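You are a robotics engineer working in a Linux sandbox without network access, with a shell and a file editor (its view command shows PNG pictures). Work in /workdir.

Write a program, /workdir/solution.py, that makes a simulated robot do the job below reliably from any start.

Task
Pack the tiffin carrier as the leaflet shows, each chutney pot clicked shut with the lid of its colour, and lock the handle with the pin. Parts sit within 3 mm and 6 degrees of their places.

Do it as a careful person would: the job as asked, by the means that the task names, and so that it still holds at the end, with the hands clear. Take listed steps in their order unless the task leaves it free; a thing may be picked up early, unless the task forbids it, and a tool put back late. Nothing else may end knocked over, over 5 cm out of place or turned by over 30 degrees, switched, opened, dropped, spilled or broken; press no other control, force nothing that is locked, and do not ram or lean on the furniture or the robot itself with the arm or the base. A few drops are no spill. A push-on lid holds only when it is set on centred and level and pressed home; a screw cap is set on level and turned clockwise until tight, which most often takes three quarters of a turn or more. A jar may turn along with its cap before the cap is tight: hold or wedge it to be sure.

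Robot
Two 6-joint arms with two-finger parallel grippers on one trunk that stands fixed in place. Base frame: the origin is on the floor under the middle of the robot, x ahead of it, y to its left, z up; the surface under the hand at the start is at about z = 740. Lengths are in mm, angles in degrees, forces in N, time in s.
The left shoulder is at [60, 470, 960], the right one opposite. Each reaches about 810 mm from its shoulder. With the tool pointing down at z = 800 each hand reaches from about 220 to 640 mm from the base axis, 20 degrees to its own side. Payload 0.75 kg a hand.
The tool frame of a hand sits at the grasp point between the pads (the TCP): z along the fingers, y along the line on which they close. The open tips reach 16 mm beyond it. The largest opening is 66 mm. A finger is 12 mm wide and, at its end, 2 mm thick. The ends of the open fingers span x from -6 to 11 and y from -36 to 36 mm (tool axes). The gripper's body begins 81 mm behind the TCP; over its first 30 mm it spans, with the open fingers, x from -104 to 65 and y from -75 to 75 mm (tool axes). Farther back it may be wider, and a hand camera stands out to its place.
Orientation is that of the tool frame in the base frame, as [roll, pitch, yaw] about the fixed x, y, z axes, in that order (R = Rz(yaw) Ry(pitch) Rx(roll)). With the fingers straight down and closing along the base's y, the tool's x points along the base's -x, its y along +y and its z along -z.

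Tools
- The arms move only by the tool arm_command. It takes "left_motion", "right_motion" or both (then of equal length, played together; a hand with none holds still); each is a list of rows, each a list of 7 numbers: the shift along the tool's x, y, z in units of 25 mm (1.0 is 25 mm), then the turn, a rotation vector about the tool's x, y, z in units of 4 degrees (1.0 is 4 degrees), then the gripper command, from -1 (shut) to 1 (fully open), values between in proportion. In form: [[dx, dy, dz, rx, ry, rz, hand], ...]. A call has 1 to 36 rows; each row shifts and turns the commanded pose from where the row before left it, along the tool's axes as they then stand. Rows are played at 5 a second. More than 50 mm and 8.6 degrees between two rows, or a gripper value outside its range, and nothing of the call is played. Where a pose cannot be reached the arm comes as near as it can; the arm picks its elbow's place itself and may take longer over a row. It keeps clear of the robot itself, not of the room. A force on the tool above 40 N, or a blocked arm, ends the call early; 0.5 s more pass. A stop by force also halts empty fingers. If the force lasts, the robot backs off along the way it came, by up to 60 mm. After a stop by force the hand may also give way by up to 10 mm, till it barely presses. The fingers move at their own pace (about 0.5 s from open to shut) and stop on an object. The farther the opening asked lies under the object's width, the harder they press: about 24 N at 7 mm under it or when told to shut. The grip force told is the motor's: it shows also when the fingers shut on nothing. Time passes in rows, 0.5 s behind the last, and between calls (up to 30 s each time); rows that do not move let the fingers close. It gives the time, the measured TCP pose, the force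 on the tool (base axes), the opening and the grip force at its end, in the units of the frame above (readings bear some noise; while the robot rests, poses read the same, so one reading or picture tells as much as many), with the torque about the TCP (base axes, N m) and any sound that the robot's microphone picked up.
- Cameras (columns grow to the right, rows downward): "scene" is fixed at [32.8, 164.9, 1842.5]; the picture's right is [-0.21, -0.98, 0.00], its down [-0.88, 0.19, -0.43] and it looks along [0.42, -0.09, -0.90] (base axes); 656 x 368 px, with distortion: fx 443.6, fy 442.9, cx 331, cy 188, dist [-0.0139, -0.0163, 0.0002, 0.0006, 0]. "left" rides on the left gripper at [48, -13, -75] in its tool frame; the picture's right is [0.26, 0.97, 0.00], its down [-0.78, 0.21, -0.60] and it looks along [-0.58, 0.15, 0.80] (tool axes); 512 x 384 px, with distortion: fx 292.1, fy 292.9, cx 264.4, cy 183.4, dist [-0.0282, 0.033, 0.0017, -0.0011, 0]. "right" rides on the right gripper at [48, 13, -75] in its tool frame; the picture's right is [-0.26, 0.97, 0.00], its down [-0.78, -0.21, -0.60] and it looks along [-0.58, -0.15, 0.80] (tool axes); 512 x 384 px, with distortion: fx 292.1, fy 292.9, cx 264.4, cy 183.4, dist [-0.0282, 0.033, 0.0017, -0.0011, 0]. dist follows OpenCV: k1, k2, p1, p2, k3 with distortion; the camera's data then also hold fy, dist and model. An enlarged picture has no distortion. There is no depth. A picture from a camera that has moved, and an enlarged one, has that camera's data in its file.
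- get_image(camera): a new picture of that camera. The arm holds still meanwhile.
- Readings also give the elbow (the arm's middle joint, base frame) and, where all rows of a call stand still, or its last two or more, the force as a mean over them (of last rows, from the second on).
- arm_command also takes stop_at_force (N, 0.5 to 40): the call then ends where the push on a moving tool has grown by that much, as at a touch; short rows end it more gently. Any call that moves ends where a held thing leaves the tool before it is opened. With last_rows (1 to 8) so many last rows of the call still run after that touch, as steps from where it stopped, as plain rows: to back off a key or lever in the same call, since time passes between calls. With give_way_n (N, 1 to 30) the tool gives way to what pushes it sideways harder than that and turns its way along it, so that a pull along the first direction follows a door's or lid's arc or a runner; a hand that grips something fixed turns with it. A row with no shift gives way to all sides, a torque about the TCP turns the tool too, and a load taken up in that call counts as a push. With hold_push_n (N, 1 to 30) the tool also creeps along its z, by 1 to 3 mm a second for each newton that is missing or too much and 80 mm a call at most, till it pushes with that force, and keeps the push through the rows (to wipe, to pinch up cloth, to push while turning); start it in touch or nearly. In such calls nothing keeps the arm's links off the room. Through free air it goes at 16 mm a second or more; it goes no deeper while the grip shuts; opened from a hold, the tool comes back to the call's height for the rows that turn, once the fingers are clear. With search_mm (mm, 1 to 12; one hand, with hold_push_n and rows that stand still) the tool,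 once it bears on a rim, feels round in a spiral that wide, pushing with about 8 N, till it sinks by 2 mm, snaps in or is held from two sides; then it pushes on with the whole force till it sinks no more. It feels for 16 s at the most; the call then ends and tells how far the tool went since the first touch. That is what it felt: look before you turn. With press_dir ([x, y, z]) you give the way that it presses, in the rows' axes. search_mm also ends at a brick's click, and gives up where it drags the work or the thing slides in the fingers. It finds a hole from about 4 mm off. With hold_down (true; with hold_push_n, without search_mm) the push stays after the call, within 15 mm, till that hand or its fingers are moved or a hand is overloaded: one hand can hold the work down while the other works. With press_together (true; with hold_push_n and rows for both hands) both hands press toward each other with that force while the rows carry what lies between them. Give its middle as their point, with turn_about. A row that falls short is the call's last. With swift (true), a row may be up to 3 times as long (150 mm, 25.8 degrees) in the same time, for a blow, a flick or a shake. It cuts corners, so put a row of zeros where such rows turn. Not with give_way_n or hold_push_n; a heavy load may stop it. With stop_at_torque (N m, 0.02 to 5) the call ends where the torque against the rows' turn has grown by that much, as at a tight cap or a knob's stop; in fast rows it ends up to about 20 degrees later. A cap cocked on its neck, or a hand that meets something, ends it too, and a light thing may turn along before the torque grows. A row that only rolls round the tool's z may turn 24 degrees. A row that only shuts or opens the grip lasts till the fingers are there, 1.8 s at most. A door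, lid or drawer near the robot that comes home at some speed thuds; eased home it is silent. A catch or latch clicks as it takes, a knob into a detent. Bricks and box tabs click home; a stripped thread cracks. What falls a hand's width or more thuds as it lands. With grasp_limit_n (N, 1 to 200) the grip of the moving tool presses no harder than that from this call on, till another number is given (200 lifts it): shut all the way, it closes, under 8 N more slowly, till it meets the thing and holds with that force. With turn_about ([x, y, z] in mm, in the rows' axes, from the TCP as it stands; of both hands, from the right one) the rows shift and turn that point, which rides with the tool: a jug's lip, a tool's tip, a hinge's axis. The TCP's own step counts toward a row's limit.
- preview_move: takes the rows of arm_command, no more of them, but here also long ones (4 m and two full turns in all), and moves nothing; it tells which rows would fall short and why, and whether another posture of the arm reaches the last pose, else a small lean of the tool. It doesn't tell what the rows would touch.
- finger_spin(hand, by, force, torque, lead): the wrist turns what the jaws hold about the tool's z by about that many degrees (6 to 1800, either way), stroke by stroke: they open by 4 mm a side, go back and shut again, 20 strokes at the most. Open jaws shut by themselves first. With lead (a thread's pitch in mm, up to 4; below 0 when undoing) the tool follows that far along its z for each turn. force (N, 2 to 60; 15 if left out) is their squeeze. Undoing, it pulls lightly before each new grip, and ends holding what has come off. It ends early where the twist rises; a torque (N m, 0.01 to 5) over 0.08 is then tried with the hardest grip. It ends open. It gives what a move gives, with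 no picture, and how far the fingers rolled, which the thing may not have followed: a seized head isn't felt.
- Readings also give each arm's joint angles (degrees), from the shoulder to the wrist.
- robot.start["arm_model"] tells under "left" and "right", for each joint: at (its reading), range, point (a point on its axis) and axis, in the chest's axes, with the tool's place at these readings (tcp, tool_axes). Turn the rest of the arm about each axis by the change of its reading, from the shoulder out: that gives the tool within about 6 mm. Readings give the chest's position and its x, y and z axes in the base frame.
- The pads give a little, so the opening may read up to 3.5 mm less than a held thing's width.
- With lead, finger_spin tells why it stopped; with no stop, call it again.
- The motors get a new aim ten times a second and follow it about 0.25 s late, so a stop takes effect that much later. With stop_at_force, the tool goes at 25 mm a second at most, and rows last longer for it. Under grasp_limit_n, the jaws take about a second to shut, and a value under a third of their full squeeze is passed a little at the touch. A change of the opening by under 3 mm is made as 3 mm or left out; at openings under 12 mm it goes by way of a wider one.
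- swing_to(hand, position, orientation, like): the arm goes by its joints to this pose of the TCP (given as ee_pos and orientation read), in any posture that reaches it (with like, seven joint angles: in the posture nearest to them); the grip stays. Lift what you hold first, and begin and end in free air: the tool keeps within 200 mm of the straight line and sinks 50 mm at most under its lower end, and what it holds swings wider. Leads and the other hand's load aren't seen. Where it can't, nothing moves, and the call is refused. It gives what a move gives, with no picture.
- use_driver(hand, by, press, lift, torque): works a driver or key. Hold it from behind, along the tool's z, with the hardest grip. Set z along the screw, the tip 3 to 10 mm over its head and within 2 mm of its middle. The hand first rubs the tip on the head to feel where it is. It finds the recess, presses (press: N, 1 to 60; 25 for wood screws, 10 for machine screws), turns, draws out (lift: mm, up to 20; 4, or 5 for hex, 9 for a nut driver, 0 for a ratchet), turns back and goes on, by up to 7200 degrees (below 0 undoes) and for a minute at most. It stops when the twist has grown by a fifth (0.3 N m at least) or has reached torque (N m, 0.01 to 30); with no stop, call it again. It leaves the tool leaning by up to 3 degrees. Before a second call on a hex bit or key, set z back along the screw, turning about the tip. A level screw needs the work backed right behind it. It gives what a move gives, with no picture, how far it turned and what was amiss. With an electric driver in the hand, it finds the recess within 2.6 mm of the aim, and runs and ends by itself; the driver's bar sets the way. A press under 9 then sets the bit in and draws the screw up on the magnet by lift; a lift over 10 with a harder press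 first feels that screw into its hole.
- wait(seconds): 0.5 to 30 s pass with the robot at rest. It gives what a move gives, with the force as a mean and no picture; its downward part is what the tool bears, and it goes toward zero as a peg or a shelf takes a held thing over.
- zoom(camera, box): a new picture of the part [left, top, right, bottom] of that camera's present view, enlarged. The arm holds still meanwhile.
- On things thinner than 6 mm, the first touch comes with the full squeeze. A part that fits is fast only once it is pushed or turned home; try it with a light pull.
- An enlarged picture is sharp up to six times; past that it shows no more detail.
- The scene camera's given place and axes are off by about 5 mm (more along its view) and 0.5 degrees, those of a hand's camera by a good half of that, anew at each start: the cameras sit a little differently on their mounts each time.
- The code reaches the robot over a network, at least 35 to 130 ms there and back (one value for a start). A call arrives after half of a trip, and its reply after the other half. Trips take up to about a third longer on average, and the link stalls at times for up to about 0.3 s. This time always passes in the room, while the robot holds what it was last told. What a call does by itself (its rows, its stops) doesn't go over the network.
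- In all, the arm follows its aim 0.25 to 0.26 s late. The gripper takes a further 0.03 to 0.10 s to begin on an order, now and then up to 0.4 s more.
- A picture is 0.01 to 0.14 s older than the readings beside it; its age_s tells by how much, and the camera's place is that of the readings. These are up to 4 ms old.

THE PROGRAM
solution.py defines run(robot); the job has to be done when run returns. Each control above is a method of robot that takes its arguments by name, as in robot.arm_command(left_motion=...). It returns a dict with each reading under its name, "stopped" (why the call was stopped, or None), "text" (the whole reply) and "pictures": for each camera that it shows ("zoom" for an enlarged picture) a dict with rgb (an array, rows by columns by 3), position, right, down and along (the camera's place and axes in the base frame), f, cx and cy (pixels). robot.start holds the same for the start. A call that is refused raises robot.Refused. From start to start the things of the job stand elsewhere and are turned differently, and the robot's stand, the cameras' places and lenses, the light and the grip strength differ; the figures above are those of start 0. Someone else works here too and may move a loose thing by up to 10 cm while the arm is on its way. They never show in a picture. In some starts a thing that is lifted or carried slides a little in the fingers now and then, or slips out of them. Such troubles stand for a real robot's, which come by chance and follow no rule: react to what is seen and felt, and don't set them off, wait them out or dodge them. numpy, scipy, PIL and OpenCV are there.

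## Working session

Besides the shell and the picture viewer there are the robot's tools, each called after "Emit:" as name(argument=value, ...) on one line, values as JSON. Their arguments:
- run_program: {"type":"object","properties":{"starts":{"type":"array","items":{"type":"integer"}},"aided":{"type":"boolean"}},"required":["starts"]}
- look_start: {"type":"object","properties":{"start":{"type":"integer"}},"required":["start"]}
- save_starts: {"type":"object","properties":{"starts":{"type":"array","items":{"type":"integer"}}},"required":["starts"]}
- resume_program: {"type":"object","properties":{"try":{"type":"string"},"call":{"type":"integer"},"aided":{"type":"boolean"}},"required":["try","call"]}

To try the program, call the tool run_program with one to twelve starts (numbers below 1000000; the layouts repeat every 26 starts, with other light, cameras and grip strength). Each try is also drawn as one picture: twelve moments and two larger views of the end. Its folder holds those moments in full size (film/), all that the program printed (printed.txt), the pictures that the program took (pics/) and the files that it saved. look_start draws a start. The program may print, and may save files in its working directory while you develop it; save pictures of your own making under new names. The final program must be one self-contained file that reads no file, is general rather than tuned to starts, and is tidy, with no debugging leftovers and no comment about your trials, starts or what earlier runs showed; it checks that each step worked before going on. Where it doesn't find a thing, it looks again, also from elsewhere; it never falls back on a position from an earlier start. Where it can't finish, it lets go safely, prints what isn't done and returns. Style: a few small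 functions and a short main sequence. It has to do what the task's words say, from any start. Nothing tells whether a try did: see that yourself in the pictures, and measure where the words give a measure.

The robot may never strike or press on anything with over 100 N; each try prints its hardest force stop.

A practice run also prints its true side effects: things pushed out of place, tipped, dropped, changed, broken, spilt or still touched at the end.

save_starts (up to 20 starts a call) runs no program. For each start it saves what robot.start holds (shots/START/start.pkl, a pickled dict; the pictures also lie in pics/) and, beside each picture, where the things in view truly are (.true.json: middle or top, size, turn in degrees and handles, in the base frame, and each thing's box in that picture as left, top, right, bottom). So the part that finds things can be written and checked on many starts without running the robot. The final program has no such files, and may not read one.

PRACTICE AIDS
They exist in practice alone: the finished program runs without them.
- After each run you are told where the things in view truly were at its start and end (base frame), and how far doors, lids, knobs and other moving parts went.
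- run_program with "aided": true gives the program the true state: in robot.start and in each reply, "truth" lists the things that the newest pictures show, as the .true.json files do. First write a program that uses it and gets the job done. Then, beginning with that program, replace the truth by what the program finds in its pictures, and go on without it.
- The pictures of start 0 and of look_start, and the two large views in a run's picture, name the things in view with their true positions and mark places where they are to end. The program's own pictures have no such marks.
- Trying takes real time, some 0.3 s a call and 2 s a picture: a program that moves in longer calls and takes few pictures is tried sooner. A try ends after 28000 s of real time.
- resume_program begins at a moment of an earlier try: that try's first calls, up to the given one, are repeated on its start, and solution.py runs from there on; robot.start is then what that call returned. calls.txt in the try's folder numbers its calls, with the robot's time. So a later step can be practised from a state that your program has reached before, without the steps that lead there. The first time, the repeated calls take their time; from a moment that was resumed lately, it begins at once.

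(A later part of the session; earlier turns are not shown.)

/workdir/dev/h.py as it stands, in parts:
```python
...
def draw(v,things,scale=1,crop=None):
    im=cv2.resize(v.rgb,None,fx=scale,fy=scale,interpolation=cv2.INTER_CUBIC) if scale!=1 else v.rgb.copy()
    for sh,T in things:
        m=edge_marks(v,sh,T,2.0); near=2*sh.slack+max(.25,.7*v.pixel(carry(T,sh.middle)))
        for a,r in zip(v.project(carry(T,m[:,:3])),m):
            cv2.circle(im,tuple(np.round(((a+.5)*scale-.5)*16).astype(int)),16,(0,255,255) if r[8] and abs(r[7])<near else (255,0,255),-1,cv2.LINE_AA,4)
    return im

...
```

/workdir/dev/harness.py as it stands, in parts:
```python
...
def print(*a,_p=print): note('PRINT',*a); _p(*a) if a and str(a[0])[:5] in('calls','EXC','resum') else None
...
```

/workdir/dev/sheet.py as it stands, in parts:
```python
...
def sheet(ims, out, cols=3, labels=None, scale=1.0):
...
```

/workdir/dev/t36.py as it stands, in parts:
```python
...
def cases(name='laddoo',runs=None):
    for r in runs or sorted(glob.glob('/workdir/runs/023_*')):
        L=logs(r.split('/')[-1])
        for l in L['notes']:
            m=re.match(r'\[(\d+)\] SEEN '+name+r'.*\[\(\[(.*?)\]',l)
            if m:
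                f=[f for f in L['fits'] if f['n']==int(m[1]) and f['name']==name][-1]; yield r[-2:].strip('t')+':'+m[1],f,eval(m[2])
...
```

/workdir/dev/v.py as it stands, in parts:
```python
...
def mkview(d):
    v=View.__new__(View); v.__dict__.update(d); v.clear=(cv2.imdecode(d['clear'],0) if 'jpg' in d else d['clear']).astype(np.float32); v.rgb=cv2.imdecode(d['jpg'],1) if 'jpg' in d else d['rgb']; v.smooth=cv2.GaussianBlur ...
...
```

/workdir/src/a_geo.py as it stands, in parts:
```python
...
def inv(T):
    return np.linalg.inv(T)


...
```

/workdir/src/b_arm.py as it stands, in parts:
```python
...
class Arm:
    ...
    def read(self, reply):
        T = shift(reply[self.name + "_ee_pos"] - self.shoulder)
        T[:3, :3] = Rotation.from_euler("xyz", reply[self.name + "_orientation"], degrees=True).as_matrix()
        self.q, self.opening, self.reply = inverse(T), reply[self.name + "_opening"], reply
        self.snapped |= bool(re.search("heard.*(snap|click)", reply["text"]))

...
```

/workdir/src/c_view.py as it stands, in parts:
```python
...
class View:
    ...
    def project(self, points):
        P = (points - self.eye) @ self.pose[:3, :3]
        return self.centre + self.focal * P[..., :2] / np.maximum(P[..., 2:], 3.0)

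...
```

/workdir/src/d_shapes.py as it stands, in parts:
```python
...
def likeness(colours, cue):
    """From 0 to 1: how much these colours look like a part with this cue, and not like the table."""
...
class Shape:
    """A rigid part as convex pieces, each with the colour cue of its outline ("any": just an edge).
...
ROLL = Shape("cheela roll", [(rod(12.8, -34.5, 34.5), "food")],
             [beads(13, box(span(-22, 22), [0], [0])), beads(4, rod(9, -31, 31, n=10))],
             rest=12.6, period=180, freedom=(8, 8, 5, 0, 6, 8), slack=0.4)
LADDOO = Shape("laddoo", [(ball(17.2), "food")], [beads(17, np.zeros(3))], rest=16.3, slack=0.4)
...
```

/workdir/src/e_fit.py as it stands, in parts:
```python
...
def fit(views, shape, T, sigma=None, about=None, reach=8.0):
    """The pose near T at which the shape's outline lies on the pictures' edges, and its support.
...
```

```bash
cd /workdir && cat src/j_job.py && cat dev/e1.py dev/harness.py dev/mk.sh
```

```text
# ---------------------------------------------------------------- the job

def leaflet(world):
    """The leaflet's steps in their order: which kind of part goes where."""
    carrier, ribbed, wells, quartered = world.things[:4]
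    yield TINS[0], Target(shift(Z * SEAT), carrier)
    for y in (LANE, -LANE, 0):
        yield ROLL, Target(shift([0, y, TIN_FLOOR + ROLL.rest]), ribbed)
    yield TINS[1], Target(shift(Z * (SEAT + PITCH)), carrier)
    for colour, x in (("green", -WELL), ("green", WELL), ("red", 0)):
        yield POTS[colour], Target(shift([x, 0, TIN_FLOOR]), wells)
    for colour in ("green", "red"):
        for pot in world.of(POTS[colour]):
            yield CAPS[colour], Target(shift(Z * CAP_HEIGHT), pot)
    yield TINS[2], Target(shift(Z * (SEAT + 2 * PITCH)), carrier)
    for x, y in itertools.product((-QUARTER, QUARTER), repeat=2):
        yield LADDOO, Target(shift([x, y, TIN_FLOOR + LADDOO.rest]), quartered)
    yield LID, Target(shift(Z * (SEAT + 3 * PITCH)), carrier)
    yield HANDLE, Target(shift(Z * HANDLE_HEIGHT), carrier)
    yield PIN, Target(shift(Z * HOLE_HEIGHT), carrier)


def misfit(thing, target):
    """How far a thing is from its place: 1 is as far as is let pass."""
    shape, off = thing.shape, inv(target.pose()) @ thing.pose
    cosines = [abs(off[0, 0])] * bool(shape.period) + [off[2, 2]] * (shape not in (ROLL, LADDOO, PIN))
    return max(np.hypot(*off[:2, 3]) / 2.6, abs(off[2, 3]) / 3.5, np.degrees(np.arccos(min([1.0, *cosines]))) / 4.5)


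def inspect(world, arm, thing, target):
    """Measures from above how a part sits in the carrier; raises Trouble if it is not about in its place."""
    shape, stacked = thing.shape, thing.shape in (*TINS, LID)
    view = look_at(world, arm, carry(target.pose(), shape.middle), 240)
    if not stacked:
        sight_stack(world, view, 3.0)
    pose, share = fit([into_tin(world, view) if shape.small else view], shape.plain() if shape in (HANDLE, PIN) else shape,
                      target.pose(), [4, 4, 3, 3, 3, 3 * bool(shape.period)], reach=7.0)
    if not convincing(shape, share):
        raise Trouble(f"the {thing.name} is not to be seen in its place")
    thing.pose = pose
    if stacked and misfit(thing, target) < 2:
        world.move_stack(world.carrier, shift((pose - target.pose())[:3, 3] * [1, 1, 0]) @ world.carrier.pose)
        sight_posts(world, view)


def move(world, thing, target):
    """Makes the next move of a thing: into its place, or to a spot where it can be taken better. Gives the arm."""
    plan = plan_for(world, thing, goal := target.pose())
    arm = plan.arm
    park(world, world.helper if arm is world.packer else world.packer)
    if thing.shape is PIN:
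        sight_stack(world, look_at(world, arm, carry(world.top().pose, LID.middle), 240), 3.0)
    take(world, plan, thing)
    if plan.target is goal:
        (insert_pin if thing.shape is PIN else put)(world, arm, target)
        thing.pose = target.pose()
    else:
        lay_down(world, arm, plan.target)
        arm.set_jaws(WIDEST)
        sight(arm.look(), thing)
    return arm


def seated(world, thing, target):
    """Whether a part is in its place, a pot's lid with a click; each trouble with it widens what is let pass."""
    return misfit(thing, target) < 1 + 0.2 * thing.troubles and (world.packer.snapped or thing.shape not in CAPS.values())


def finish(world, arm, thing, target):
    """Checks a part that lies in the carrier, and clicks it shut if it is a pot's lid."""
    inspect(world, arm, thing, target)
    if thing.shape in CAPS.values() and not arm.snapped and misfit(thing, target) < 2:
        click_shut(world, arm, thing)
        inspect(world, arm, thing, target)
    if not seated(world, thing, target):
        raise Trouble(f"the {thing.name} does not sit well in its place")
    thing.pose, thing.packed = upright([*thing.pose[:2, 3], target.pose()[2, 3]], yaw_of(thing.pose)), True


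def empty_hand(world, arm):
    """Draws the hand out, and lays what it holds back where it came from, or else on a free spot."""
    for attempt in range(5):
        try:
            if arm.load and not arm.holding():
                arm.load.pose, arm.load = arm.tool() @ arm.hold, None
            withdraw(arm)
            if arm.load:
                spots = free_spots(world, arm.load, arm, attempt) if attempt > 1 else []
                lay_down(world, arm, [arm.load.home, *spots][-1])
            return
        except Trouble as why:
            print(why)


def next_part(world, shape):
    """The loose part of this kind to go on with: one that is in the carrier, else the easiest to get."""
    return min((thing for thing in world.of(shape) if not thing.packed), key=lambda thing: (
        np.inf if thing.pose is None else -1 if inside(world, thing.pose)
        else 300 * thing.troubles + np.linalg.norm(thing.pose[:3, 3] - world.packer.shoulder)))


def pack(world, shape, target):
    """Brings one part of this kind into its place; after trouble it looks again and tries anew."""
    world.packer.snapped, lost = False, None
    for _ in range(14):
        arm, thing = world.packer, lost or next_part(world, shape)
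        try:
            if lost or thing.pose is None:
                find_again(world, thing)
                if thing.pose is None or shape.small or not inside(world, thing.pose):
                    find_carrier(world)
                lost, thing = None, next_part(world, shape)
            if thing.pose is None:
                raise Trouble(f"the {thing.name} is not in sight")
            if not seated(world, thing, target):
                arm = move(world, thing, target)
            if inside(world, thing.pose):
                park(world, world.helper if arm is world.packer else world.packer)
                return finish(world, arm, thing, target)
        except Trouble as why:
            print(why)
            lost, thing.troubles = thing, thing.troubles + 1
            for arm in world.arms:
                empty_hand(world, arm)
            if thing.troubles > 5 or any(arm.load for arm in world.arms):
                break
    raise Trouble(f"the {shape.name} could not be packed")


def run(robot):
    world = World(robot)
    try:
        survey(world)
        for shape, target in leaflet(world):
            pack(world, shape, target)
    except Trouble as why:
        print(f"Stopped: {why}. Not packed:", ", ".join(thing.name for thing in world.things if not thing.packed))
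    else:
        print("The carrier is packed and its handle is locked.")
    for arm in world.arms:
        try:
            park(world, arm)
        except Trouble as why:
            print(why)
_plan_for=plan_for
def plan_for(w,th,target):
    p=_plan_for(w,th,target); G=p.grip.pose
    note('PLAN',th.name,p.arm.name,p.risk,f'l{np.degrees(np.arcsin(-G[2,0])):.0f} t{np.degrees(np.arcsin(G[2,1])):.0f} d{p.grip.drop:.0f}',th.pose[:3,3],'->',p.target[:3,3]); return p
_press=Arm.press
def press(self,n):
    T=self.tool(); _press(self,n); note('  press',n,self.snapped,(self.tool()-T)[:3,3])
Arm.press=press
_lower=lower
def lower(arm,T,brink,play,along):
    n=ROBOT.n
    try: _lower(arm,T,brink,play,along)
    finally: note('  lower calls',ROBOT.n-n,(arm.tool()-T)[:3,3])
_thread=thread
def thread(arm,*a):
    n=ROBOT.n
    try: return _thread(arm,*a)
    finally: note('  thread calls',ROBOT.n-n,[m['miss'].round(1).tolist() for m in LOG['moves'] if m['n']>n+BASE_CALL][-12:])
_nearer=nearer
def nearer(w,a): d=_nearer(w,a); note('  nearer',d); return d
_take=take
def take(w,plan,th): _take(w,plan,th); plan.arm.resync(); checkpoint(w,'holding '+th.name)
_find_again=find_again
def find_again(w,th):
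    _find_again(w,th); note('FOUND',th.name,None if th.pose is None else th.pose[:3,3],[(t['centre'],t['tilt']) for t in ROBOT.last.get('truth') or [] if tname(th) in t['name']])
def tname(th): return {'green pot':'green chutney pot','red pot':'red chutney pot','green lid':'green','red lid':'red','three-well tin':'three well'}.get(th.name,th.name)
_inspect=inspect
def inspect(w,arm,th,tg):
    n=len(LOG['fits'])
    try: _inspect(w,arm,th,tg)
    finally:
        T=ROBOT.last.get('truth') or []; C=[t for t in T if t['name']=='tiffin carrier']; tr=[]
        for t in T if C else []:
            d=carry(inv(upright([*C[0]['centre'][:2],740],C[0]['yaw']%180)),t['centre'])
            if np.linalg.norm(d-carry(inv(w.carrier.pose)@tg.pose(),th.shape.middle))<15 and tname(th) in t['name']: tr.append((d.round().tolist(),(t['yaw']-C[0]['yaw']+90)%180-90 if th.shape.period else '',t['tilt']))
        for f in LOG['fits'][n:]:
            if f['name']==th.name and th.pose is not None: off=inv(tg.pose())@th.pose; note('SEEN',th.name,off[:3,3],twist(off),f['share'],'misfit',misfit(th,tg),tr)
def experiment(w,tag):
    if not tag: survey(w); checkpoint(w,'survey'); note('MISSING',[t.name for t in w.things if t.pose is None])
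    WATCH[0]=True; done=sum(t.packed for t in w.things)-1
    for k,(shape,tg) in enumerate(leaflet(w)):
        if k<done: continue
        for a in w.arms:
            if a.load:
                th=a.load; (insert_pin if shape is PIN else put)(w,a,tg); th.pose=tg.pose(); finish(w,a,th,tg); break
        else: pack(w,shape,tg)
        w.packer.resync(); checkpoint(w,shape.name); dump()
    for a in w.arms: park(w,a)
    note('DONE',ROBOT.last.get('time_s'))

# ================================================================ DEV
import pickle, time, os
np.set_printoptions(suppress=True, precision=1, linewidth=200)
LOG=dict(fits=[],moves=[],notes=[])
class Count:
    def __init__(s,r): s.r=r; s.n=0; s.start=r.start; s.Refused=r.Refused; s.last=r.start
    def __getattr__(s,k):
        f=getattr(s.r,k)
        def g(**kw):
            s.n+=1; out=f(**kw)
            if 'time_s' in out and 'left_ee_pos' in out: s.last=out
            for l in out['text'].split('\n'):
                if any(a in l.lower() for a in ('heard',)): note('  SOUND',l[:150],[k for k in out if 'sound' in k])
            return out
        return g
def note(*a):
    t=' '.join(f'{x:.2f}' if isinstance(x,float) else str(x) for x in a); LOG['notes'].append(f'[{ROBOT.n+BASE_CALL}] '+t)
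def state(w):
    k=lambda t: None if t is None else w.things.index(t)
    return dict(cal=[a.calibration for a in w.arms],things=[(t.pose,t.packed) for t in w.things],clutter=w.clutter,ground=w.ground,homes=[t.home for t in w.things],
      arms=[dict(wish=a.wish,command=a.command,bias=a.bias,jaws=a.jaws,hold=a.hold,way=a.way,plan=None if a.plan is None else dict(source=a.plan.source,way=a.plan.way,grip=a.plan.grip.__dict__),load=k(a.load)) for a in w.arms])
def restore(w,s):
    for a,c,d in zip(w.arms,s['cal'],s['arms']):
        a.calibration=c; a.__dict__.update(d); a.load=None if d['load'] is None else w.things[d['load']]
        if d['plan']: a.plan=Plan.__new__(Plan); a.plan.__dict__.update(d['plan']); a.plan.arm=a; a.plan.grip=Grip.__new__(Grip); a.plan.grip.__dict__.update(d['plan']['grip'])
    for t,(p,k) in zip(w.things,s['things']): t.pose,t.packed=p,k
    w.clutter,w.ground=s['clutter'],s['ground']
    for t,h in zip(w.things,s.get('homes',[])): t.home=h
def checkpoint(w,tag):
    s=state(w); s['tag']=tag; s['call']=ROBOT.n+BASE_CALL; s['key']=key(ROBOT.last)
    pickle.dump(s,open(f'ck_{ROBOT.n+BASE_CALL:04d}.pkl','wb')); note('checkpoint',tag,'t',ROBOT.last.get('time_s'))
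def key(r): return np.r_[r['left_ee_pos'],r['right_ee_pos'],r['time_s']] if 'left_ee_pos' in r else np.zeros(7)
def resumed(w):
    global BASE_CALL
    if ROBOT.start['time_s']<1: return None
    import glob
    best=min(((np.abs(s['key']-key(ROBOT.start)).sum(),f) for f in sorted(glob.glob('/workdir/runs/*/ck_*.pkl'))[-1500:] for s in [pickle.load(open(f,'rb'))]),key=lambda p:p[0])
    s=pickle.load(open(best[1],'rb')); restore(w,s); BASE_CALL=s['call']; print('resumed',s['tag'],round(best[0],1)); return s['tag']
BASE_CALL=0; WATCH=[False]
def packview(w):
    if not hasattr(w,'jpg'): w.jpg=cv2.imencode('.jpg',w.rgb,[cv2.IMWRITE_JPEG_QUALITY,96,cv2.IMWRITE_JPEG_SAMPLING_FACTOR,cv2.IMWRITE_JPEG_SAMPLING_FACTOR_444])[1]
    return {k:v for k,v in w.__dict__.items() if k not in('arm','smooth','clear','rgb')}|dict(clear=cv2.imencode('.png',np.uint8(w.clear>0.5))[1],side=w.arm.side,tool=w.arm.tool(w.q))
_look=Arm.look
def look(self,*a):
    v=_look(self,*a); packview(v); return v
Arm.look=look
_fit=fit
def fit(views,shape,T,sigma=None,about=None,reach=8.0):
    out=_fit(views,shape,T,sigma,about,reach)
    if WATCH[0] and len(views)<=3 and sigma is not None:
        LOG['fits'].append(dict(n=ROBOT.n+BASE_CALL,views=[packview(w) for w in views],name=shape.name,pieces=shape.pieces,slack=shape.slack,T0=T,T=out[0],share=out[1],sigma=sigma,about=about))
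        A=T if about is None else about; d=inv(A)@out[0]@inv(T)@A
        note(f'  fit#{len(LOG["fits"])-1}',shape.name,'hand' if about is not None else '',out[1],(out[0]-T)[:3,3] if about is None else d[:3,3],twist(d))
    return out
_follow=Arm.follow
def follow(self,path,dither=0.0,**o):
    try: _follow(self,path,dither,**o)
    finally: LOG['moves'].append(dict(n=ROBOT.n+BASE_CALL,side=self.side,wish=self.wish,q=self.q,cmd=self.command,bias=self.bias,rows=len(path),dither=float(np.max(dither)),miss=self.miss(),load=self.load.name if self.load else None,force=self.reply[self.name+'_contact_force'],torque=self.reply[self.name+'_wrist_torque']))
Arm.follow=follow
_jaws=Arm.set_jaws
def set_jaws(self,opening,force=200.0):
    m=self.miss(); _jaws(self,opening,force); note('  jaws',float(opening),'->',float(self.opening),'F',float(self.reply[self.name+'_finger_force']),'miss',m,self.miss())
Arm.set_jaws=set_jaws
def truth_of(name):
    return [t for t in (ROBOT.last.get('truth') or []) if name.replace('-',' ').split()[0] in t['name']]
def dump():
    pickle.dump(LOG,open('log.pkl','wb')); open('notes.txt','w').write('\n'.join(LOG['notes'])+'\n')
def print(*a,_p=print): note('PRINT',*a); _p(*a) if a and str(a[0])[:5] in('calls','EXC','resum') else None
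def run(robot):
    global ROBOT
    ROBOT=Count(robot); w=World(ROBOT); t=time.time()
    try: experiment(w,resumed(w))
    except Exception as e:
        import traceback; print('EXC',e if isinstance(e,Trouble) else traceback.format_exc()[-500:])
    finally: dump(); print(f'calls {ROBOT.n} real {time.time()-t:.0f} cpu {time.process_time():.0f}')
#!/bin/bash
cd /workdir; cat src/[a-y]_*.py dev/harness.py "$@" > solution.py; python3 -m py_compile solution.py
```

```bash
cd /workdir && cat dev/t36.py dev/h.py dev/n.py dev/v.py dev/v2.py dev/m.py; ls runs | tail -12; ls runs/023_start3 | head -80
```

```text
exec(open('/workdir/dev/v.py').read().split('\nif __name__')[0])
import re
def cases(name='laddoo',runs=None):
    for r in runs or sorted(glob.glob('/workdir/runs/023_*')):
        L=logs(r.split('/')[-1])
        for l in L['notes']:
            m=re.match(r'\[(\d+)\] SEEN '+name+r'.*\[\(\[(.*?)\]',l)
            if m:
                f=[f for f in L['fits'] if f['n']==int(m[1]) and f['name']==name][-1]; yield r[-2:].strip('t')+':'+m[1],f,eval(m[2])
if __name__=='__main__':
    ims=[];lb=[]
    for k,f,tr in cases():
        if k in '0:748 0:882 2:958 3:797 3:1047 6:785 6:904 9:904 8:718 7:815'.split():
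            v=mkview(f['views'][0]); u=v.project(f['T'][None,:3,3])[0].astype(int); ims.append(draw(v,[(LADDOO,f['T'])],3)[3*u[1]-150:3*u[1]+150,3*u[0]-150:3*u[0]+150]); lb.append(k)
    sheet(ims,'/workdir/tmp/a.png',5,labels=lb)
# development helpers
import sys,pickle,time,glob,os; sys.path.insert(0,'/workdir/dev')
for _f in sorted(glob.glob('/workdir/src/[a-y]_*.py')): exec(compile(open(_f).read(),_f,'exec'))
from sheet import sheet
np.set_printoptions(suppress=True,precision=2,linewidth=220)
def load(path):
    D=pickle.load(open(path,'rb'))
    class R: start=D['start']
    arms={h:Arm(R,h) for h in('left','right')}; views=[]; truth={}
    for e in D['views']:
        A=arms[e['arm']]; A.q=e['q']; A.opening=e['opening']; views.append(View(A,e['pic']))
        for t in e['truth'] or []: truth[(t['name'],tuple(t['centre']))]=t
    return arms,views,list(truth.values())
def ortho(v,T,w,h,s,grid=10,img=None):
    Xg,Yg=np.meshgrid(np.arange(-w*s,w*s)/s,-np.arange(-h*s,h*s)/s); uv=v.project(carry(T,np.dstack([Xg,Yg,0*Xg]))).astype(np.float32)
    im=cv2.remap(v.rgb if img is None else img,uv[...,0],uv[...,1],cv2.INTER_CUBIC)
    return gridded(im,w,h,s,grid) if grid else im
def gridded(im,w,h,s,grid):
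    im=np.ascontiguousarray(im.astype(np.uint8)); ov=im.copy()
    for k in range(-int(w//grid),int(w//grid)+1):
        x=int(round((k*grid+w)*s)); cv2.line(ov,(x,0),(x,im.shape[0]),(0,255,255) if k else (255,0,0)); cv2.putText(im,str(k*grid),(x+1,im.shape[0]-4),0,0.35,(255,255,0))
    for k in range(-int(h//grid),int(h//grid)+1):
        y=int(round((h-k*grid)*s)); cv2.line(ov,(0,y),(im.shape[1],y),(0,255,255) if k else (255,0,0)); cv2.putText(im,str(k*grid),(1,y-2),0,0.35,(255,255,0))
    return cv2.addWeighted(im,0.7,ov,0.3,0)
def loadc(st,run='012'):
    arms,V,truth=load(f'/workdir/runs/{run}_start{st}/survey.pkl'); c,P=pickle.load(open(f'/workdir/runs/{run}_start{st}/cal.pkl','rb'))
    for a,x in zip(arms.values(),c): a.calibration=x
    for v in V: v.place()
    return arms,V,truth,P

def draw(v,things,scale=1,crop=None):
    im=cv2.resize(v.rgb,None,fx=scale,fy=scale,interpolation=cv2.INTER_CUBIC) if scale!=1 else v.rgb.copy()
    for sh,T in things:
        m=edge_marks(v,sh,T,2.0); near=2*sh.slack+max(.25,.7*v.pixel(carry(T,sh.middle)))
        for a,r in zip(v.project(carry(T,m[:,:3])),m):
            cv2.circle(im,tuple(np.round(((a+.5)*scale-.5)*16).astype(int)),16,(0,255,255) if r[8] and abs(r[7])<near else (255,0,255),-1,cv2.LINE_AA,4)
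    return im

def loadw(st,run='012'):
    D=pickle.load(open(f'/workdir/runs/{run}_start{st}/survey.pkl','rb'))
    class R: start=D['start']
    w=World(R); restore(w,pickle.load(open(f'/workdir/runs/{run}_start{st}/world.pkl','rb'))); return w
def state(w): return dict(cal=[a.calibration for a in w.arms],things=[(t.pose,t.packed) for t in w.things],clutter=w.clutter,ground=w.ground)
def restore(w,s):
    for a,c in zip(w.arms,s['cal']): a.calibration=c
    for t,(p,k) in zip(w.things,s["things"]): t.pose,t.packed=p,k or t.shape is CARRIER
    w.clutter,w.ground=s['clutter'],s['ground']
def topmap(w,s=0.5):
    im=np.full((int(760*s),int(1440*s),3),255,np.uint8); px=lambda p:(int((800-p[1])*s),int((920-p[0])*s))
    for p in w.ground: cv2.circle(im,px(p),1,(240,220,190),-1)
    O=w.obstacles()
    for p in O[np.argsort(O[:,2])]:
        c=cv2.applyColorMap(np.uint8([[np.clip((p[2]+p[3]-740)*1.3,0,255)]]),cv2.COLORMAP_JET)[0,0][::-1].tolist()
        cv2.circle(im,px(p),max(1,int(p[3]*s)),c,-1)
    return im
def use(name): exec(open(f'/workdir/dev/{name}.py').read().split('\nif __name__')[0],globals())
def loadck(run,ck=None):
    class R: start=pickle.load(open('/workdir/shots/0/start.pkl','rb'))
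    fs=sorted(glob.glob(f'/workdir/runs/{run}/ck_*.pkl')); s=pickle.load(open(fs[0] if ck is None else f'/workdir/runs/{run}/ck_{ck:04d}.pkl','rb'))
    w=World(R); restore(w,s); return w
def layout(st):
    return loadck({3:'022_start3',6:'022_start6',7:'022_start7',9:'022_start9',12:'022_start12'}[st]) if st in(3,6,7,9,12) else loadw(st) if st<13 else loadck(sorted(glob.glob(f'/workdir/runs/*_start{st}'))[0].split('/')[-1])
# usage: n.py run from to [regex]: notes with runs of fits collapsed to the best
import sys,re
a,b=int(sys.argv[2]),int(sys.argv[3]); pat=sys.argv[4] if len(sys.argv)>4 else '.'; out=[]
for l in open(f'/workdir/runs/{sys.argv[1]}/notes.txt'):
    m=re.match(r'\[(\d+)\]',l)
    if not m or not a<=int(m[1])<=b or 'checkpoint' in l or 'jaws 66' in l: continue
    f=re.match(r'(\[\d+\])\s+fit#\d+ (.*?) (\d\.\d\d) ',l); l=re.sub(r' +',' ',l.strip()).replace('; the commanded pose is now the measured one','')
    if f and out and out[-1][0]==f.group(1,2):
        out[-1][3]+=1
        if f[3]>out[-1][1]: out[-1][1:3]=f[3],l
    else: out.append([f and f.group(1,2),f and f[3],l,1])
for _,_,l,n in out:
    if re.search(pat,l): print(l[:170]+(f' x{n}' if n>1 else ''))
# usage: v.py run_dir cols scale fit#...   draws logged fits
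exec(open('/workdir/dev/h.py').read())
def mkview(d):
    v=View.__new__(View); v.__dict__.update(d); v.clear=(cv2.imdecode(d['clear'],0) if 'jpg' in d else d['clear']).astype(np.float32); v.rgb=cv2.imdecode(d['jpg'],1) if 'jpg' in d else d['rgb']; v.smooth=cv2.GaussianBlur(v.rgb.astype(np.float32),(0,0),0.7); return v
def mkshape(f): return Shape(f['name'],f['pieces'],slack=f['slack'])
def logs(run): return pickle.load(open(f'/workdir/runs/{run}/log.pkl','rb'))
if __name__=='__main__':
    L=logs(sys.argv[1]); ims=[]; sc=float(sys.argv[3])
    for k in sys.argv[4:]:
        f=L['fits'][int(k)]; ims.append(draw(mkview(f['views'][-1]),[(mkshape(f),f['T'])],sc))
    sheet(ims,'/workdir/tmp/a.png',int(sys.argv[2]),labels=sys.argv[4:])
# usage: v2.py cols scale run:fit[:0]...
exec(open('/workdir/dev/v.py').read().split('\nif __name__')[0])
ims=[];C={}
for k in sys.argv[3:]:
    r,i,*z=k.split(':'); L=C.setdefault(r,None) or logs(r); C[r]=L; f=L['fits'][int(i)]
    ims.append(draw(mkview(f['views'][-1]),[(mkshape(f),f['T0' if z else 'T'])],float(sys.argv[2])))
sheet(ims,'/workdir/tmp/a.png',int(sys.argv[1]),labels=[a[4:] for a in sys.argv[3:]])
exec(open('/workdir/dev/h.py').read()); use('v')
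L=logs(sys.argv[1]); a,b=map(int,sys.argv[2:4])
for m in L['moves']:
    if a<=m['n']<=b: print(m['n'],int(m['side']),m['rows'],round(m['dither'],1),m['wish'].round(0),'e',(m['q']-m['cmd']-sag(m['q'])),'b',m['bias'][1:3],'miss',m['miss'].round(1),np.array(m['force']).round(0))
022_start6
022_start7
022_start8
022_start9
023_start0
023_start12
023_start2
023_start3
023_start6
023_start7
023_start8
023_start9
calls.txt
ck_0069.pkl
ck_0082.pkl
ck_0110.pkl
ck_0126.pkl
ck_0144.pkl
ck_0161.pkl
ck_0259.pkl
ck_0274.pkl
ck_0300.pkl
ck_0323.pkl
ck_0340.pkl
ck_0358.pkl
ck_0374.pkl
ck_0390.pkl
ck_0405.pkl
ck_0423.pkl
ck_0441.pkl
ck_0458.pkl
ck_0474.pkl
ck_0498.pkl
ck_0537.pkl
ck_0551.pkl
ck_0588.pkl
ck_0635.pkl
ck_0660.pkl
ck_0700.pkl
ck_0714.pkl
ck_0736.pkl
ck_0754.pkl
ck_0781.pkl
ck_0828.pkl
ck_0844.pkl
ck_0858.pkl
ck_0917.pkl
ck_0941.pkl
ck_0956.pkl
ck_1004.pkl
ck_1031.pkl
ck_1048.pkl
ck_1065.pkl
ck_1082.pkl
ck_1095.pkl
ck_1113.pkl
ck_1126.pkl
ck_1184.pkl
ck_1202.pkl
film
film.png
log.pkl
notes.txt
pics
printed.txt
solution.py
```

```bash
cd /workdir && cat dev/mock.py dev/t13.py
```

```text
# smoke test: ideal arms, blind fits; argv: layout, chance of trouble
exec(open('/workdir/dev/h.py').read())
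st,chance=int(sys.argv[1]),float(sys.argv[2]); rng=np.random.default_rng(int(sys.argv[3]) if len(sys.argv)>3 else 0)
class Fake:
    class Refused(Exception): pass
    def __init__(s):
        s.start=pickle.load(open('/workdir/shots/0/start.pkl','rb')); s.r={k:v for k,v in s.start.items() if k!='pictures'}; s.T={}; s.n=0; s.rows=0
    def put(s,h,T):
        a=W.arms[h=='right']; s.T[h]=T; q=inverse(T)
        assert np.isfinite(q).all()
        M=forward(q+sag(q)); s.r[h+'_ee_pos']=M[:3,3]+a.shoulder; s.r[h+'_orientation']=Rotation.from_matrix(M[:3,:3]).as_euler('xyz',degrees=True); s.r['stopped']=None; s.n+=1
        s.r['text']='heard: snap' if sys._getframe(3).f_code.co_name=='press' else ''
        return dict(s.r)
    def swing_to(s,hand,position,like,orientation):
        T=shift(position-W.arms[hand=='right'].shoulder); T[:3,:3]=Rotation.from_euler('xyz',orientation,degrees=True).as_matrix(); return s.put(hand,T)
    def arm_command(s,left_motion=None,right_motion=None,**o):
        h='left' if left_motion else 'right'; T=s.T[h]; rows=left_motion or right_motion; assert len(rows)<=36; s.rows+=len(rows)+2.5
        for r in np.array(rows):
            if np.linalg.norm(r[:3])*25>50 or np.linalg.norm(r[3:6])*4>8.6: print('REFUSED',r); raise s.Refused('row')
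            T=T@shift(r[:3]*25)@turn(r[3:6]*4)
        s.r[h+'_opening']=max((r[6]+1)*33,30); out=s.put(h,T)
        if W.arms[h=='right'].load and rng.random()<chance/3: out['stopped']='slip'
        return out
    def zoom(s,camera,box): s.n+=1; return dict(pictures=dict(zoom=dict(rgb=np.zeros((384,512,3),np.uint8),f=292.,cx=256,cy=192)))
R=Fake(); W0=layout(st); _World=World
def World(r):
    global W; W=_World(r); return W
def survey(w):
    restore(w,state(W0))
    for a in w.arms: a.resync(); a.travel(a.mirrored(PARK))
_fit=fit
def fit(views,shape,T,*a,**k):
    _fit(views[:1],shape,T,*a,**k) if rng.random()<0.1 else 0
    return T,(0.0 if rng.random()<chance else 1.0)
LAST={}; _fa=find_again
def find_again(w,th): LAST[th]=th.pose if th.pose is not None else LAST[th]; _fa(w,th)
def identify(w,views):
    for t,p in LAST.items():
        if t.pose is None: t.pose=upright([*p[:2,3],TABLE+t.shape.rest],yaw_of(p)) if not inside(w,p) else t.home
t=time.time(); run(R); print(R.n,'calls',R.rows/5,'s',time.time()-t)
exec(open('/workdir/dev/h.py').read())
def desc(p):
    G=p.grip.pose; return f'{p.arm.name[0]}{p.risk:.2f} l{np.degrees(np.arcsin(-G[2,0])):.0f} t{np.degrees(np.arcsin(G[2,1])):.0f} d{p.grip.drop:.0f}'
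if __name__=='__main__':
  for st in map(int,sys.argv[1:]):
    w=loadw(st); C=w.carrier.pose; out=[]; t=time.time()
    for shape,tg in leaflet(w):
        th=min((x for x in w.of(shape) if not x.packed),key=lambda x:np.linalg.norm(x.pose[:3,3]-w.packer.shoulder))
        target=tg.pose(); o=th.name[:3]+th.name[-3]+':'
        for k in range(4):
            try: p=plan_for(w,th,target)
            except Trouble as e: o+=' FAIL'; break
            o+=' '+desc(p); th.pose=p.target
            if p.target is target: break
            o+=f'>{p.target[0,3]:.0f},{p.target[1,3]:.0f}'
        th.pose=target; th.packed=True; out.append(o)
    print('start',st,C[:2,3].round(),f'{time.time()-t:.0f}s',' | '.join(out),flush=True)
```

```bash
cd /workdir && cat > dev/t37.py <<'E'
exec(open('/workdir/dev/t36.py').read().split('\nif __name__')[0])
ims=[];lb=[]
for k,f,tr in cases():
    if k in '0:748 0:882 2:958 3:797 3:1047 6:785 6:904 9:904 8:718 7:815'.split():
        v=mkview(f['views'][0]); u=v.project(f['T'][None,:3,3])[0].astype(int)
        c=v.smooth[u[1]-45:u[1]+45,u[0]-45:u[0]+45]; L=np.log(c+4); a,b=L[...,0]-L[...,1],L[...,1]-L[...,2]
        row=[c.astype(np.uint8)]+[np.dstack([np.uint8(np.clip(x,0,1)*255)]*3) for x in (likeness(c,'food'),b/1.0,a/0.6,(a+b)/1.2)]
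        ims.append(cv2.resize(np.vstack(row),None,fx=1.6,fy=1.6)); lb.append(k)
sheet(ims,'/workdir/tmp/a.png',10,labels=lb)
E
python3 dev/t37.py
```

```text
(no output)
```

View /workdir/tmp/a.png

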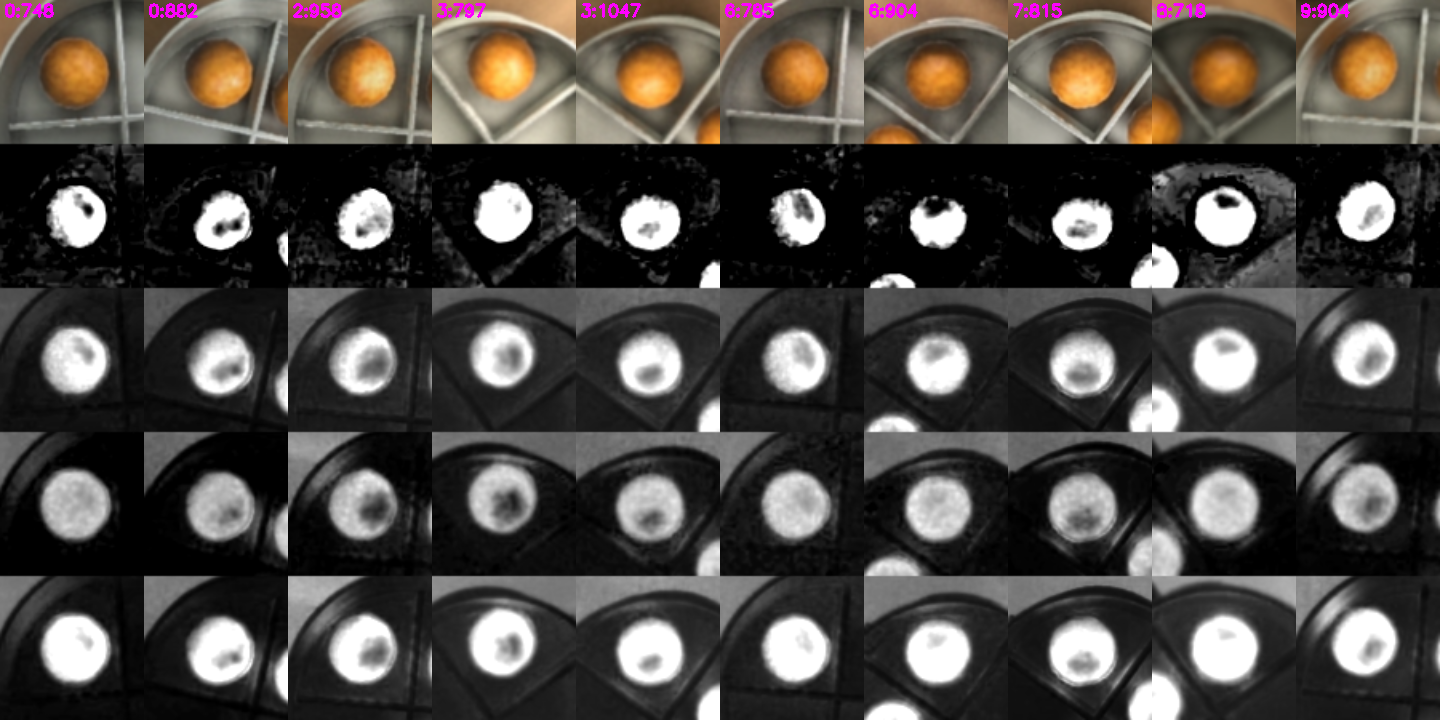

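```bash
cd /workdir && cat > dev/t38.py <<'E'
exec(open('/workdir/dev/t36.py').read().split('\nif __name__')[0])
_l=likeness
def likeness(c,cue):
    if cue=='warm':
        L=np.log(c+4); return np.clip((L[...,0]-L[...,2]-LO)/(HI-LO),0,1)
    return _l(c,cue)
LO,HI=0.35,0.85
name=sys.argv[1]; S={'laddoo':LADDOO,'cheela roll':ROLL}[name]
W=Shape(name,[(p,'warm') for p,_ in S.pieces],slack=0.4)
ims=[];lb=[]
for k,f,tr in cases(name):
    v=mkview(f['views'][0]); T0=f['T0']
    T,s=fit([v],W,T0,f['sigma'],reach=7.0)
    T2,s2=fit([v],W,T,f['sigma'],reach=7.0)
    o=lambda T:(inv(T0)@T)[:3,3].round(1)
    print(k,tr,'old',o(f['T']),round(f['share'],2),'new',o(T),round(s,2),o(T2),round(s2,2))
    u=v.project(T[None,:3,3])[0].astype(int); h=45 if S is LADDOO else 75; ims.append(draw(v,[(W,T)],2)[max(0,2*u[1]-2*h):2*u[1]+2*h,max(0,2*u[0]-2*h):2*u[0]+2*h]); lb.append(k)
sheet(ims[:40 if S is LADDOO else 20],'/workdir/tmp/a.png',8 if S is LADDOO else 5,labels=lb)
E
python3 dev/t38.py laddoo
```

```text
0:748 (-21.0, -22.0, 110.0) old [ 1.3  1.9 -0.5] 0.76 new [ 1.2  2.  -0.4] 1.0 [ 1.2  2.  -0.5] 1.0
0:804 (-23.0, 26.0, 110.0) old [ 0.4 -1.6 -1. ] 0.61 new [-1.1 -0.5 -1.2] 1.0 [-1.2 -0.4 -2.3] 1.0
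0:882 (28.0, -24.0, 110.0) old [-1.4  0.1  0. ] 0.58 new [-1.9  0.1 -0.9] 1.0 [-2.1  0.  -1.8] 1.0
0:939 (28.0, 27.0, 110.0) old [-0.4 -0.1 -0.1] 0.64 new [-0.9  0.2 -1.3] 1.0 [-1.   0.2 -2.5] 1.0
2:840 (-22.0, -24.0, 110.0) old [ 1.   1.5 -0.9] 0.74 new [ 0.8  1.4 -0.5] 1.0 [ 0.9  1.4 -0.5] 1.0
2:894 (-22.0, 25.0, 110.0) old [-0.6 -0.1 -0.9] 0.62 new [-0.4 -0.3 -1.6] 1.0 [-0.6 -0.4 -2.8] 1.0
2:958 (29.0, -28.0, 110.0) old [ 1.9 -2.3 -0.6] 0.61 new [ 1.5 -2.3 -1.6] 1.0 [ 1.5 -2.5 -2.7] 1.0
2:1004 (24.0, -24.0, 110.0) old [-0.9  2.5  0.1] 0.62 new [-1.3  2.8 -0.9] 1.0 [-1.3  2.8 -1.6] 1.0
2:1067 (26.0, 26.0, 110.0) old [ 0.2  1.2 -0.4] 0.59 new [-0.2  1.  -1.2] 1.0 [-0.2  0.9 -2.2] 1.0
3:797 (-26.0, -29.0, 110.0) old [-1.5  0.2 -0.2] 0.48 new [-2.2 -4.4 -1.7] 1.0 [-2.2 -4.4 -2.8] 1.0
3:843 (-23.0, -24.0, 110.0) old [ 0.9  1.  -1. ] 0.7 new [ 0.1  0.8 -1.1] 1.0 [ 0.1  0.8 -1.9] 1.0
3:955 (-23.0, 27.0, 110.0) old [-0.6  0.3 -0.5] 0.67 new [ 1.  -0.2 -1.1] 1.0 [ 1.  -0.6 -2.5] 1.0
3:1047 (29.0, -26.0, 110.0) old [ 2.1 -1.3 -0.6] 0.64 new [ 1.8 -0.8 -1.8] 1.0 [ 1.8 -0.8 -3.1] 1.0
3:1081 (26.0, 25.0, 110.0) old [-1.6 -0.9 -0.3] 0.68 new [-1.8 -0.9 -0.8] 1.0 [-1.9 -0.9 -1.5] 1.0
6:785 (-19.0, -23.0, 110.0) old [ 2.6  1.5 -0.3] 0.55 new [ 2.8  1.7 -0.2] 1.0 [3.2 1.7 0. ] 1.0
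6:806 (-19.0, -23.0, 110.0) old [ 2.9  1.6 -0.2] 0.53 new [ 2.6  1.9 -0.7] 1.0 [ 3.  2. -1.] 1.0
6:827 (-19.0, -23.0, 110.0) old [3.5 1.8 0. ] 0.55 new [ 3.6  2.1 -0.4] 1.0 [ 3.7  2.1 -0.7] 1.0
6:848 (-19.0, -23.0, 110.0) old [ 2.2  1.3 -0.7] 0.64 new [ 2.7  1.4 -0.1] 1.0 [ 2.7  1.4 -0.1] 1.0
6:904 (-25.0, 27.0, 110.0) old [-2.8  1.6 -0.5] 0.48 new [-1.2  0.1 -1.6] 1.0 [-1.3  0.1 -2.9] 1.0
6:1225 (-29.0, 30.0, 110.0) old [-0.1 -1.1 -0.1] 0.21 new [-4.8  2.  -1. ] 0.82 [-5.2  1.9 -2.2] 0.79
7:697 (-25.0, -26.0, 110.0) old [ 0.5  0.2 -0.8] 0.7 new [ 0.9  0.5 -0.8] 1.0 [ 0.9  0.5 -1.3] 1.0
7:756 (-27.0, 24.0, 110.0) old [-1.3  0.5 -0.4] 0.62 new [-0.5 -0.4 -0.1] 1.0 [-0.5 -0.6 -0.5] 1.0
7:815 (25.0, -26.0, 110.0) old [ 0.8  0.1 -0.2] 0.59 new [ 0.5  0.5 -1.2] 0.97 [ 0.5  0.5 -2. ] 0.97
7:869 (24.0, 25.0, 110.0) old [ 0.4 -0.4 -0.6] 0.68 new [ 0.6 -0.4 -0.2] 1.0 [ 0.6 -0.4 -0.3] 1.0
8:679 (-25.0, -25.0, 110.0) old [ 0.4  0.7 -1.6] 0.91 new [ 0.   0.4 -1. ] 1.0 [-0.   0.5 -1.9] 1.0
8:718 (-25.0, 24.0, 110.0) old [ 1.  -2.2 -1.6] 0.94 new [ 0.8 -2.5 -1.2] 1.0 [ 1.1 -2.6 -2.8] 1.0
8:747 (26.0, -23.0, 110.0) old [-0.5  0.9 -0.4] 0.71 new [-1.   1.2 -0.9] 0.97 [-1.   1.1 -1.5] 0.97
8:804 (26.0, 28.0, 110.0) old [-0.8  0.3 -2. ] 0.82 new [-0.1  0.4 -1.3] 1.0 [-0.2  0.4 -2.4] 1.0
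9:788 (-24.0, -26.0, 110.0) old [ 0.3 -0.6 -0.5] 0.59 new [-0.2 -0.4 -1. ] 1.0 [-0.2 -0.4 -1.5] 1.0
9:846 (-23.0, 25.0, 110.0) old [ 0.9 -0.9 -1.4] 0.79 new [-0.2 -0.1 -1.5] 1.0 [-0.3 -0.1 -2.7] 1.0
9:904 (30.0, -29.0, 110.0) old [-0.6  1.2 -0. ] 0.48 new [ 3.1 -2.6 -1.8] 1.0 [ 3.3 -2.8 -3.3] 1.0
9:953 (26.0, -26.0, 110.0) old [ 0.2 -0.6 -0.9] 0.76 new [ 0.  -0.5 -1.6] 1.0 [ 0.2 -0.7 -2.8] 1.0
9:1046 (28.0, 25.0, 110.0) old [ 1.  -0.2 -0.5] 0.59 new [ 0.6 -0.5 -1.5] 1.0 [ 0.6 -0.5 -2.6] 1.0
```

View /workdir/tmp/a.png

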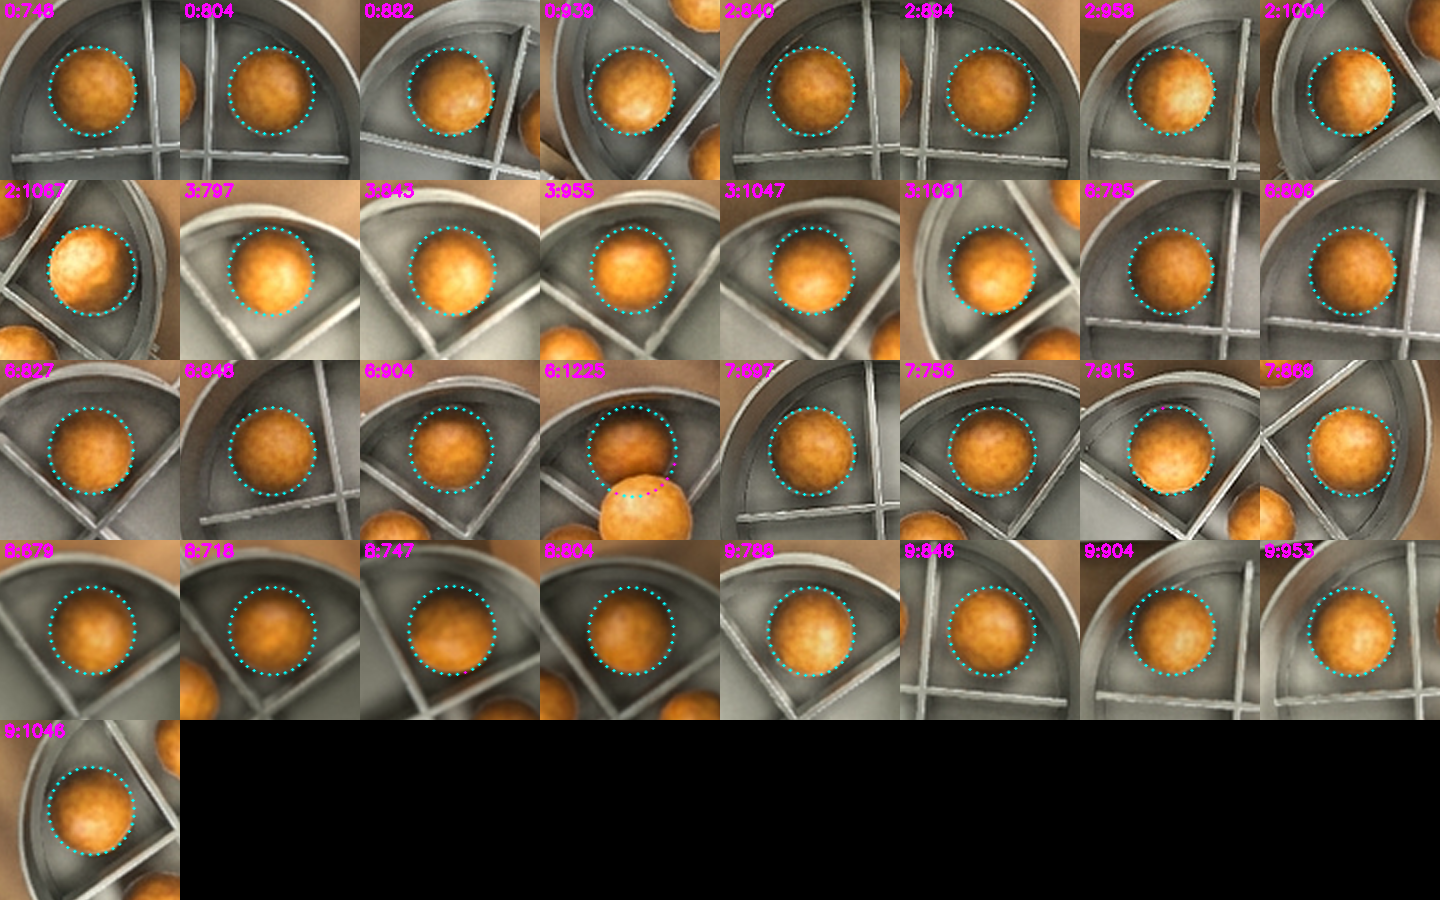

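```bash
cd /workdir && python3 dev/t38.py "cheela roll"
```

```text
0:161 (0.0, 33.0, 23.0) old [-0.2  0.4 -0.5] 1.0 new [-0.2  0.4 -0.5] 1.0 [-0.1  0.4 -0.8] 1.0
0:220 (2.0, -30.0, 23.0) old [ 0.7  0.  -0.8] 0.75 new [ 0.6 -1.4 -1.8] 0.76 [ 0.5 -1.3 -3.3] 0.76
0:275 (2.0, 1.0, 23.0) old [ 1.3 -1.   0.4] 0.98 new [ 1.3 -1.   0.5] 0.98 [ 1.4 -1.   0.9] 0.98
12:161 (2.0, 32.0, 23.0) old [ 0.9  0.1 -1.5] 1.0 new [ 0.9 -1.3  0.2] 0.98 [ 1.  -1.4  0.2] 0.98
12:220 (1.0, -32.0, 23.0) old [-0.1 -0.6 -1.2] 0.98 new [-0.  -0.6 -1. ] 1.0 [ 0.  -0.5 -1.6] 1.0
12:278 (1.0, 1.0, 23.0) old [ 0.5 -0.1 -1.3] 1.0 new [ 0.5 -0.5  1.3] 0.98 [ 0.4 -0.4  2.3] 0.98
2:231 (-1.0, 31.0, 23.0) old [-0.5 -1.5 -0.2] 0.9 new [-0.5 -1.6 -0.6] 0.9 [-0.5 -1.6 -1. ] 0.92
2:291 (-3.0, -34.0, 23.0) old [-1.4 -0.8 -0.5] 1.0 new [-1.4 -0.8 -0.6] 1.0 [-1.5 -0.8 -0.9] 1.0
2:349 (-1.0, -2.0, 23.0) old [-0.5 -1.4 -1.7] 1.0 new [-0.3 -1.4 -1.5] 1.0 [-0.6 -1.6 -2.6] 1.0
3:143 (0.0, 31.0, 23.0) old [-0.1 -0.8  0.4] 1.0 new [-0.1 -1.2  0.1] 1.0 [-0.1 -1.3 -0. ] 1.0
3:177 (2.0, -35.0, 23.0) old [ 1.3 -2.9  0.4] 1.0 new [ 1.3 -3.   0.4] 1.0 [ 1.3 -3.   0.6] 1.0
3:258 (-0.0, -34.0, 23.0) old [ 0.2 -1.  -0.7] 0.98 new [ 0.2 -1.  -0.7] 1.0 [ 0.3 -1.  -0.9] 1.0
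3:322 (1.0, 1.0, 23.0) old [ 0.8 -0.2  0.9] 0.98 new [ 0.8 -0.3  1. ] 0.95 [ 1.1 -0.2  1.8] 0.95
6:219 (-2.0, 31.0, 23.0) old [-2.6 -1.5  0.2] 1.0 new [-2.6 -1.5  0.3] 1.0 [-2.7 -1.5  0.4] 1.0
6:240 (-2.0, 31.0, 23.0) old [-2.6 -1.5  0.1] 1.0 new [-2.6 -1.5  0.1] 1.0 [-2.7 -1.5  0.1] 1.0
6:320 (2.0, -31.0, 23.0) old [ 0.8  0.3 -1.1] 1.0 new [ 1.   1.3 -0.4] 1.0 [ 1.   1.3 -0.7] 1.0
6:350 (3.0, -0.0, 23.0) old [ 2.2  0.8 -0.6] 1.0 new [ 2.5 -0.3  0.2] 0.98 [ 2.6 -0.3  0.4] 0.98
7:155 (-1.0, 32.0, 23.0) old [-0.5  0.3 -0.7] 1.0 new [-0.5  0.3 -0.6] 1.0 [-0.5  0.3 -0.9] 1.0
7:213 (-2.0, -32.0, 23.0) old [-0.9  1.  -0.8] 1.0 new [-0.9  1.  -0.9] 1.0 [-0.9  1.  -1.3] 1.0
7:272 (-1.0, -1.0, 23.0) old [ 0.4 -0.2  0.1] 1.0 new [ 0.6 -0.3  1.4] 0.98 [ 0.7 -0.3  2. ] 0.97
8:137 (-3.0, 31.0, 23.0) old [-1.7 -0.9 -0.7] 1.0 new [-1.7 -0.9 -0.7] 1.0 [-1.7 -0.9 -1.1] 1.0
8:171 (-1.0, -32.0, 23.0) old [-0.1  0.  -0.9] 1.0 new [-0.2  0.6 -0.2] 1.0 [-0.2  0.7 -0.3] 1.0
8:229 (-1.0, -1.0, 23.0) old [-0.   0.7 -0.6] 1.0 new [ 0.1 -0.7  0. ] 0.98 [ 0.2 -0.7 -0.1] 0.98
9:196 (2.0, 33.0, 23.0) old [ 0.2  1.2 -1.5] 1.0 new [ 0.2  1.1 -1.5] 1.0 [ 0.3  1.2 -2.3] 1.0
9:256 (0.0, -32.0, 23.0) old [-0.7  0.7 -1. ] 1.0 new [-0.6  0.7 -1. ] 1.0 [-0.7  0.7 -1.5] 1.0
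9:315 (0.0, -1.0, 23.0) old [-1.1 -1.1 -1. ] 1.0 new [-1.1 -1.2 -1. ] 0.98 [-1.3 -1.3 -1.7] 1.0
```

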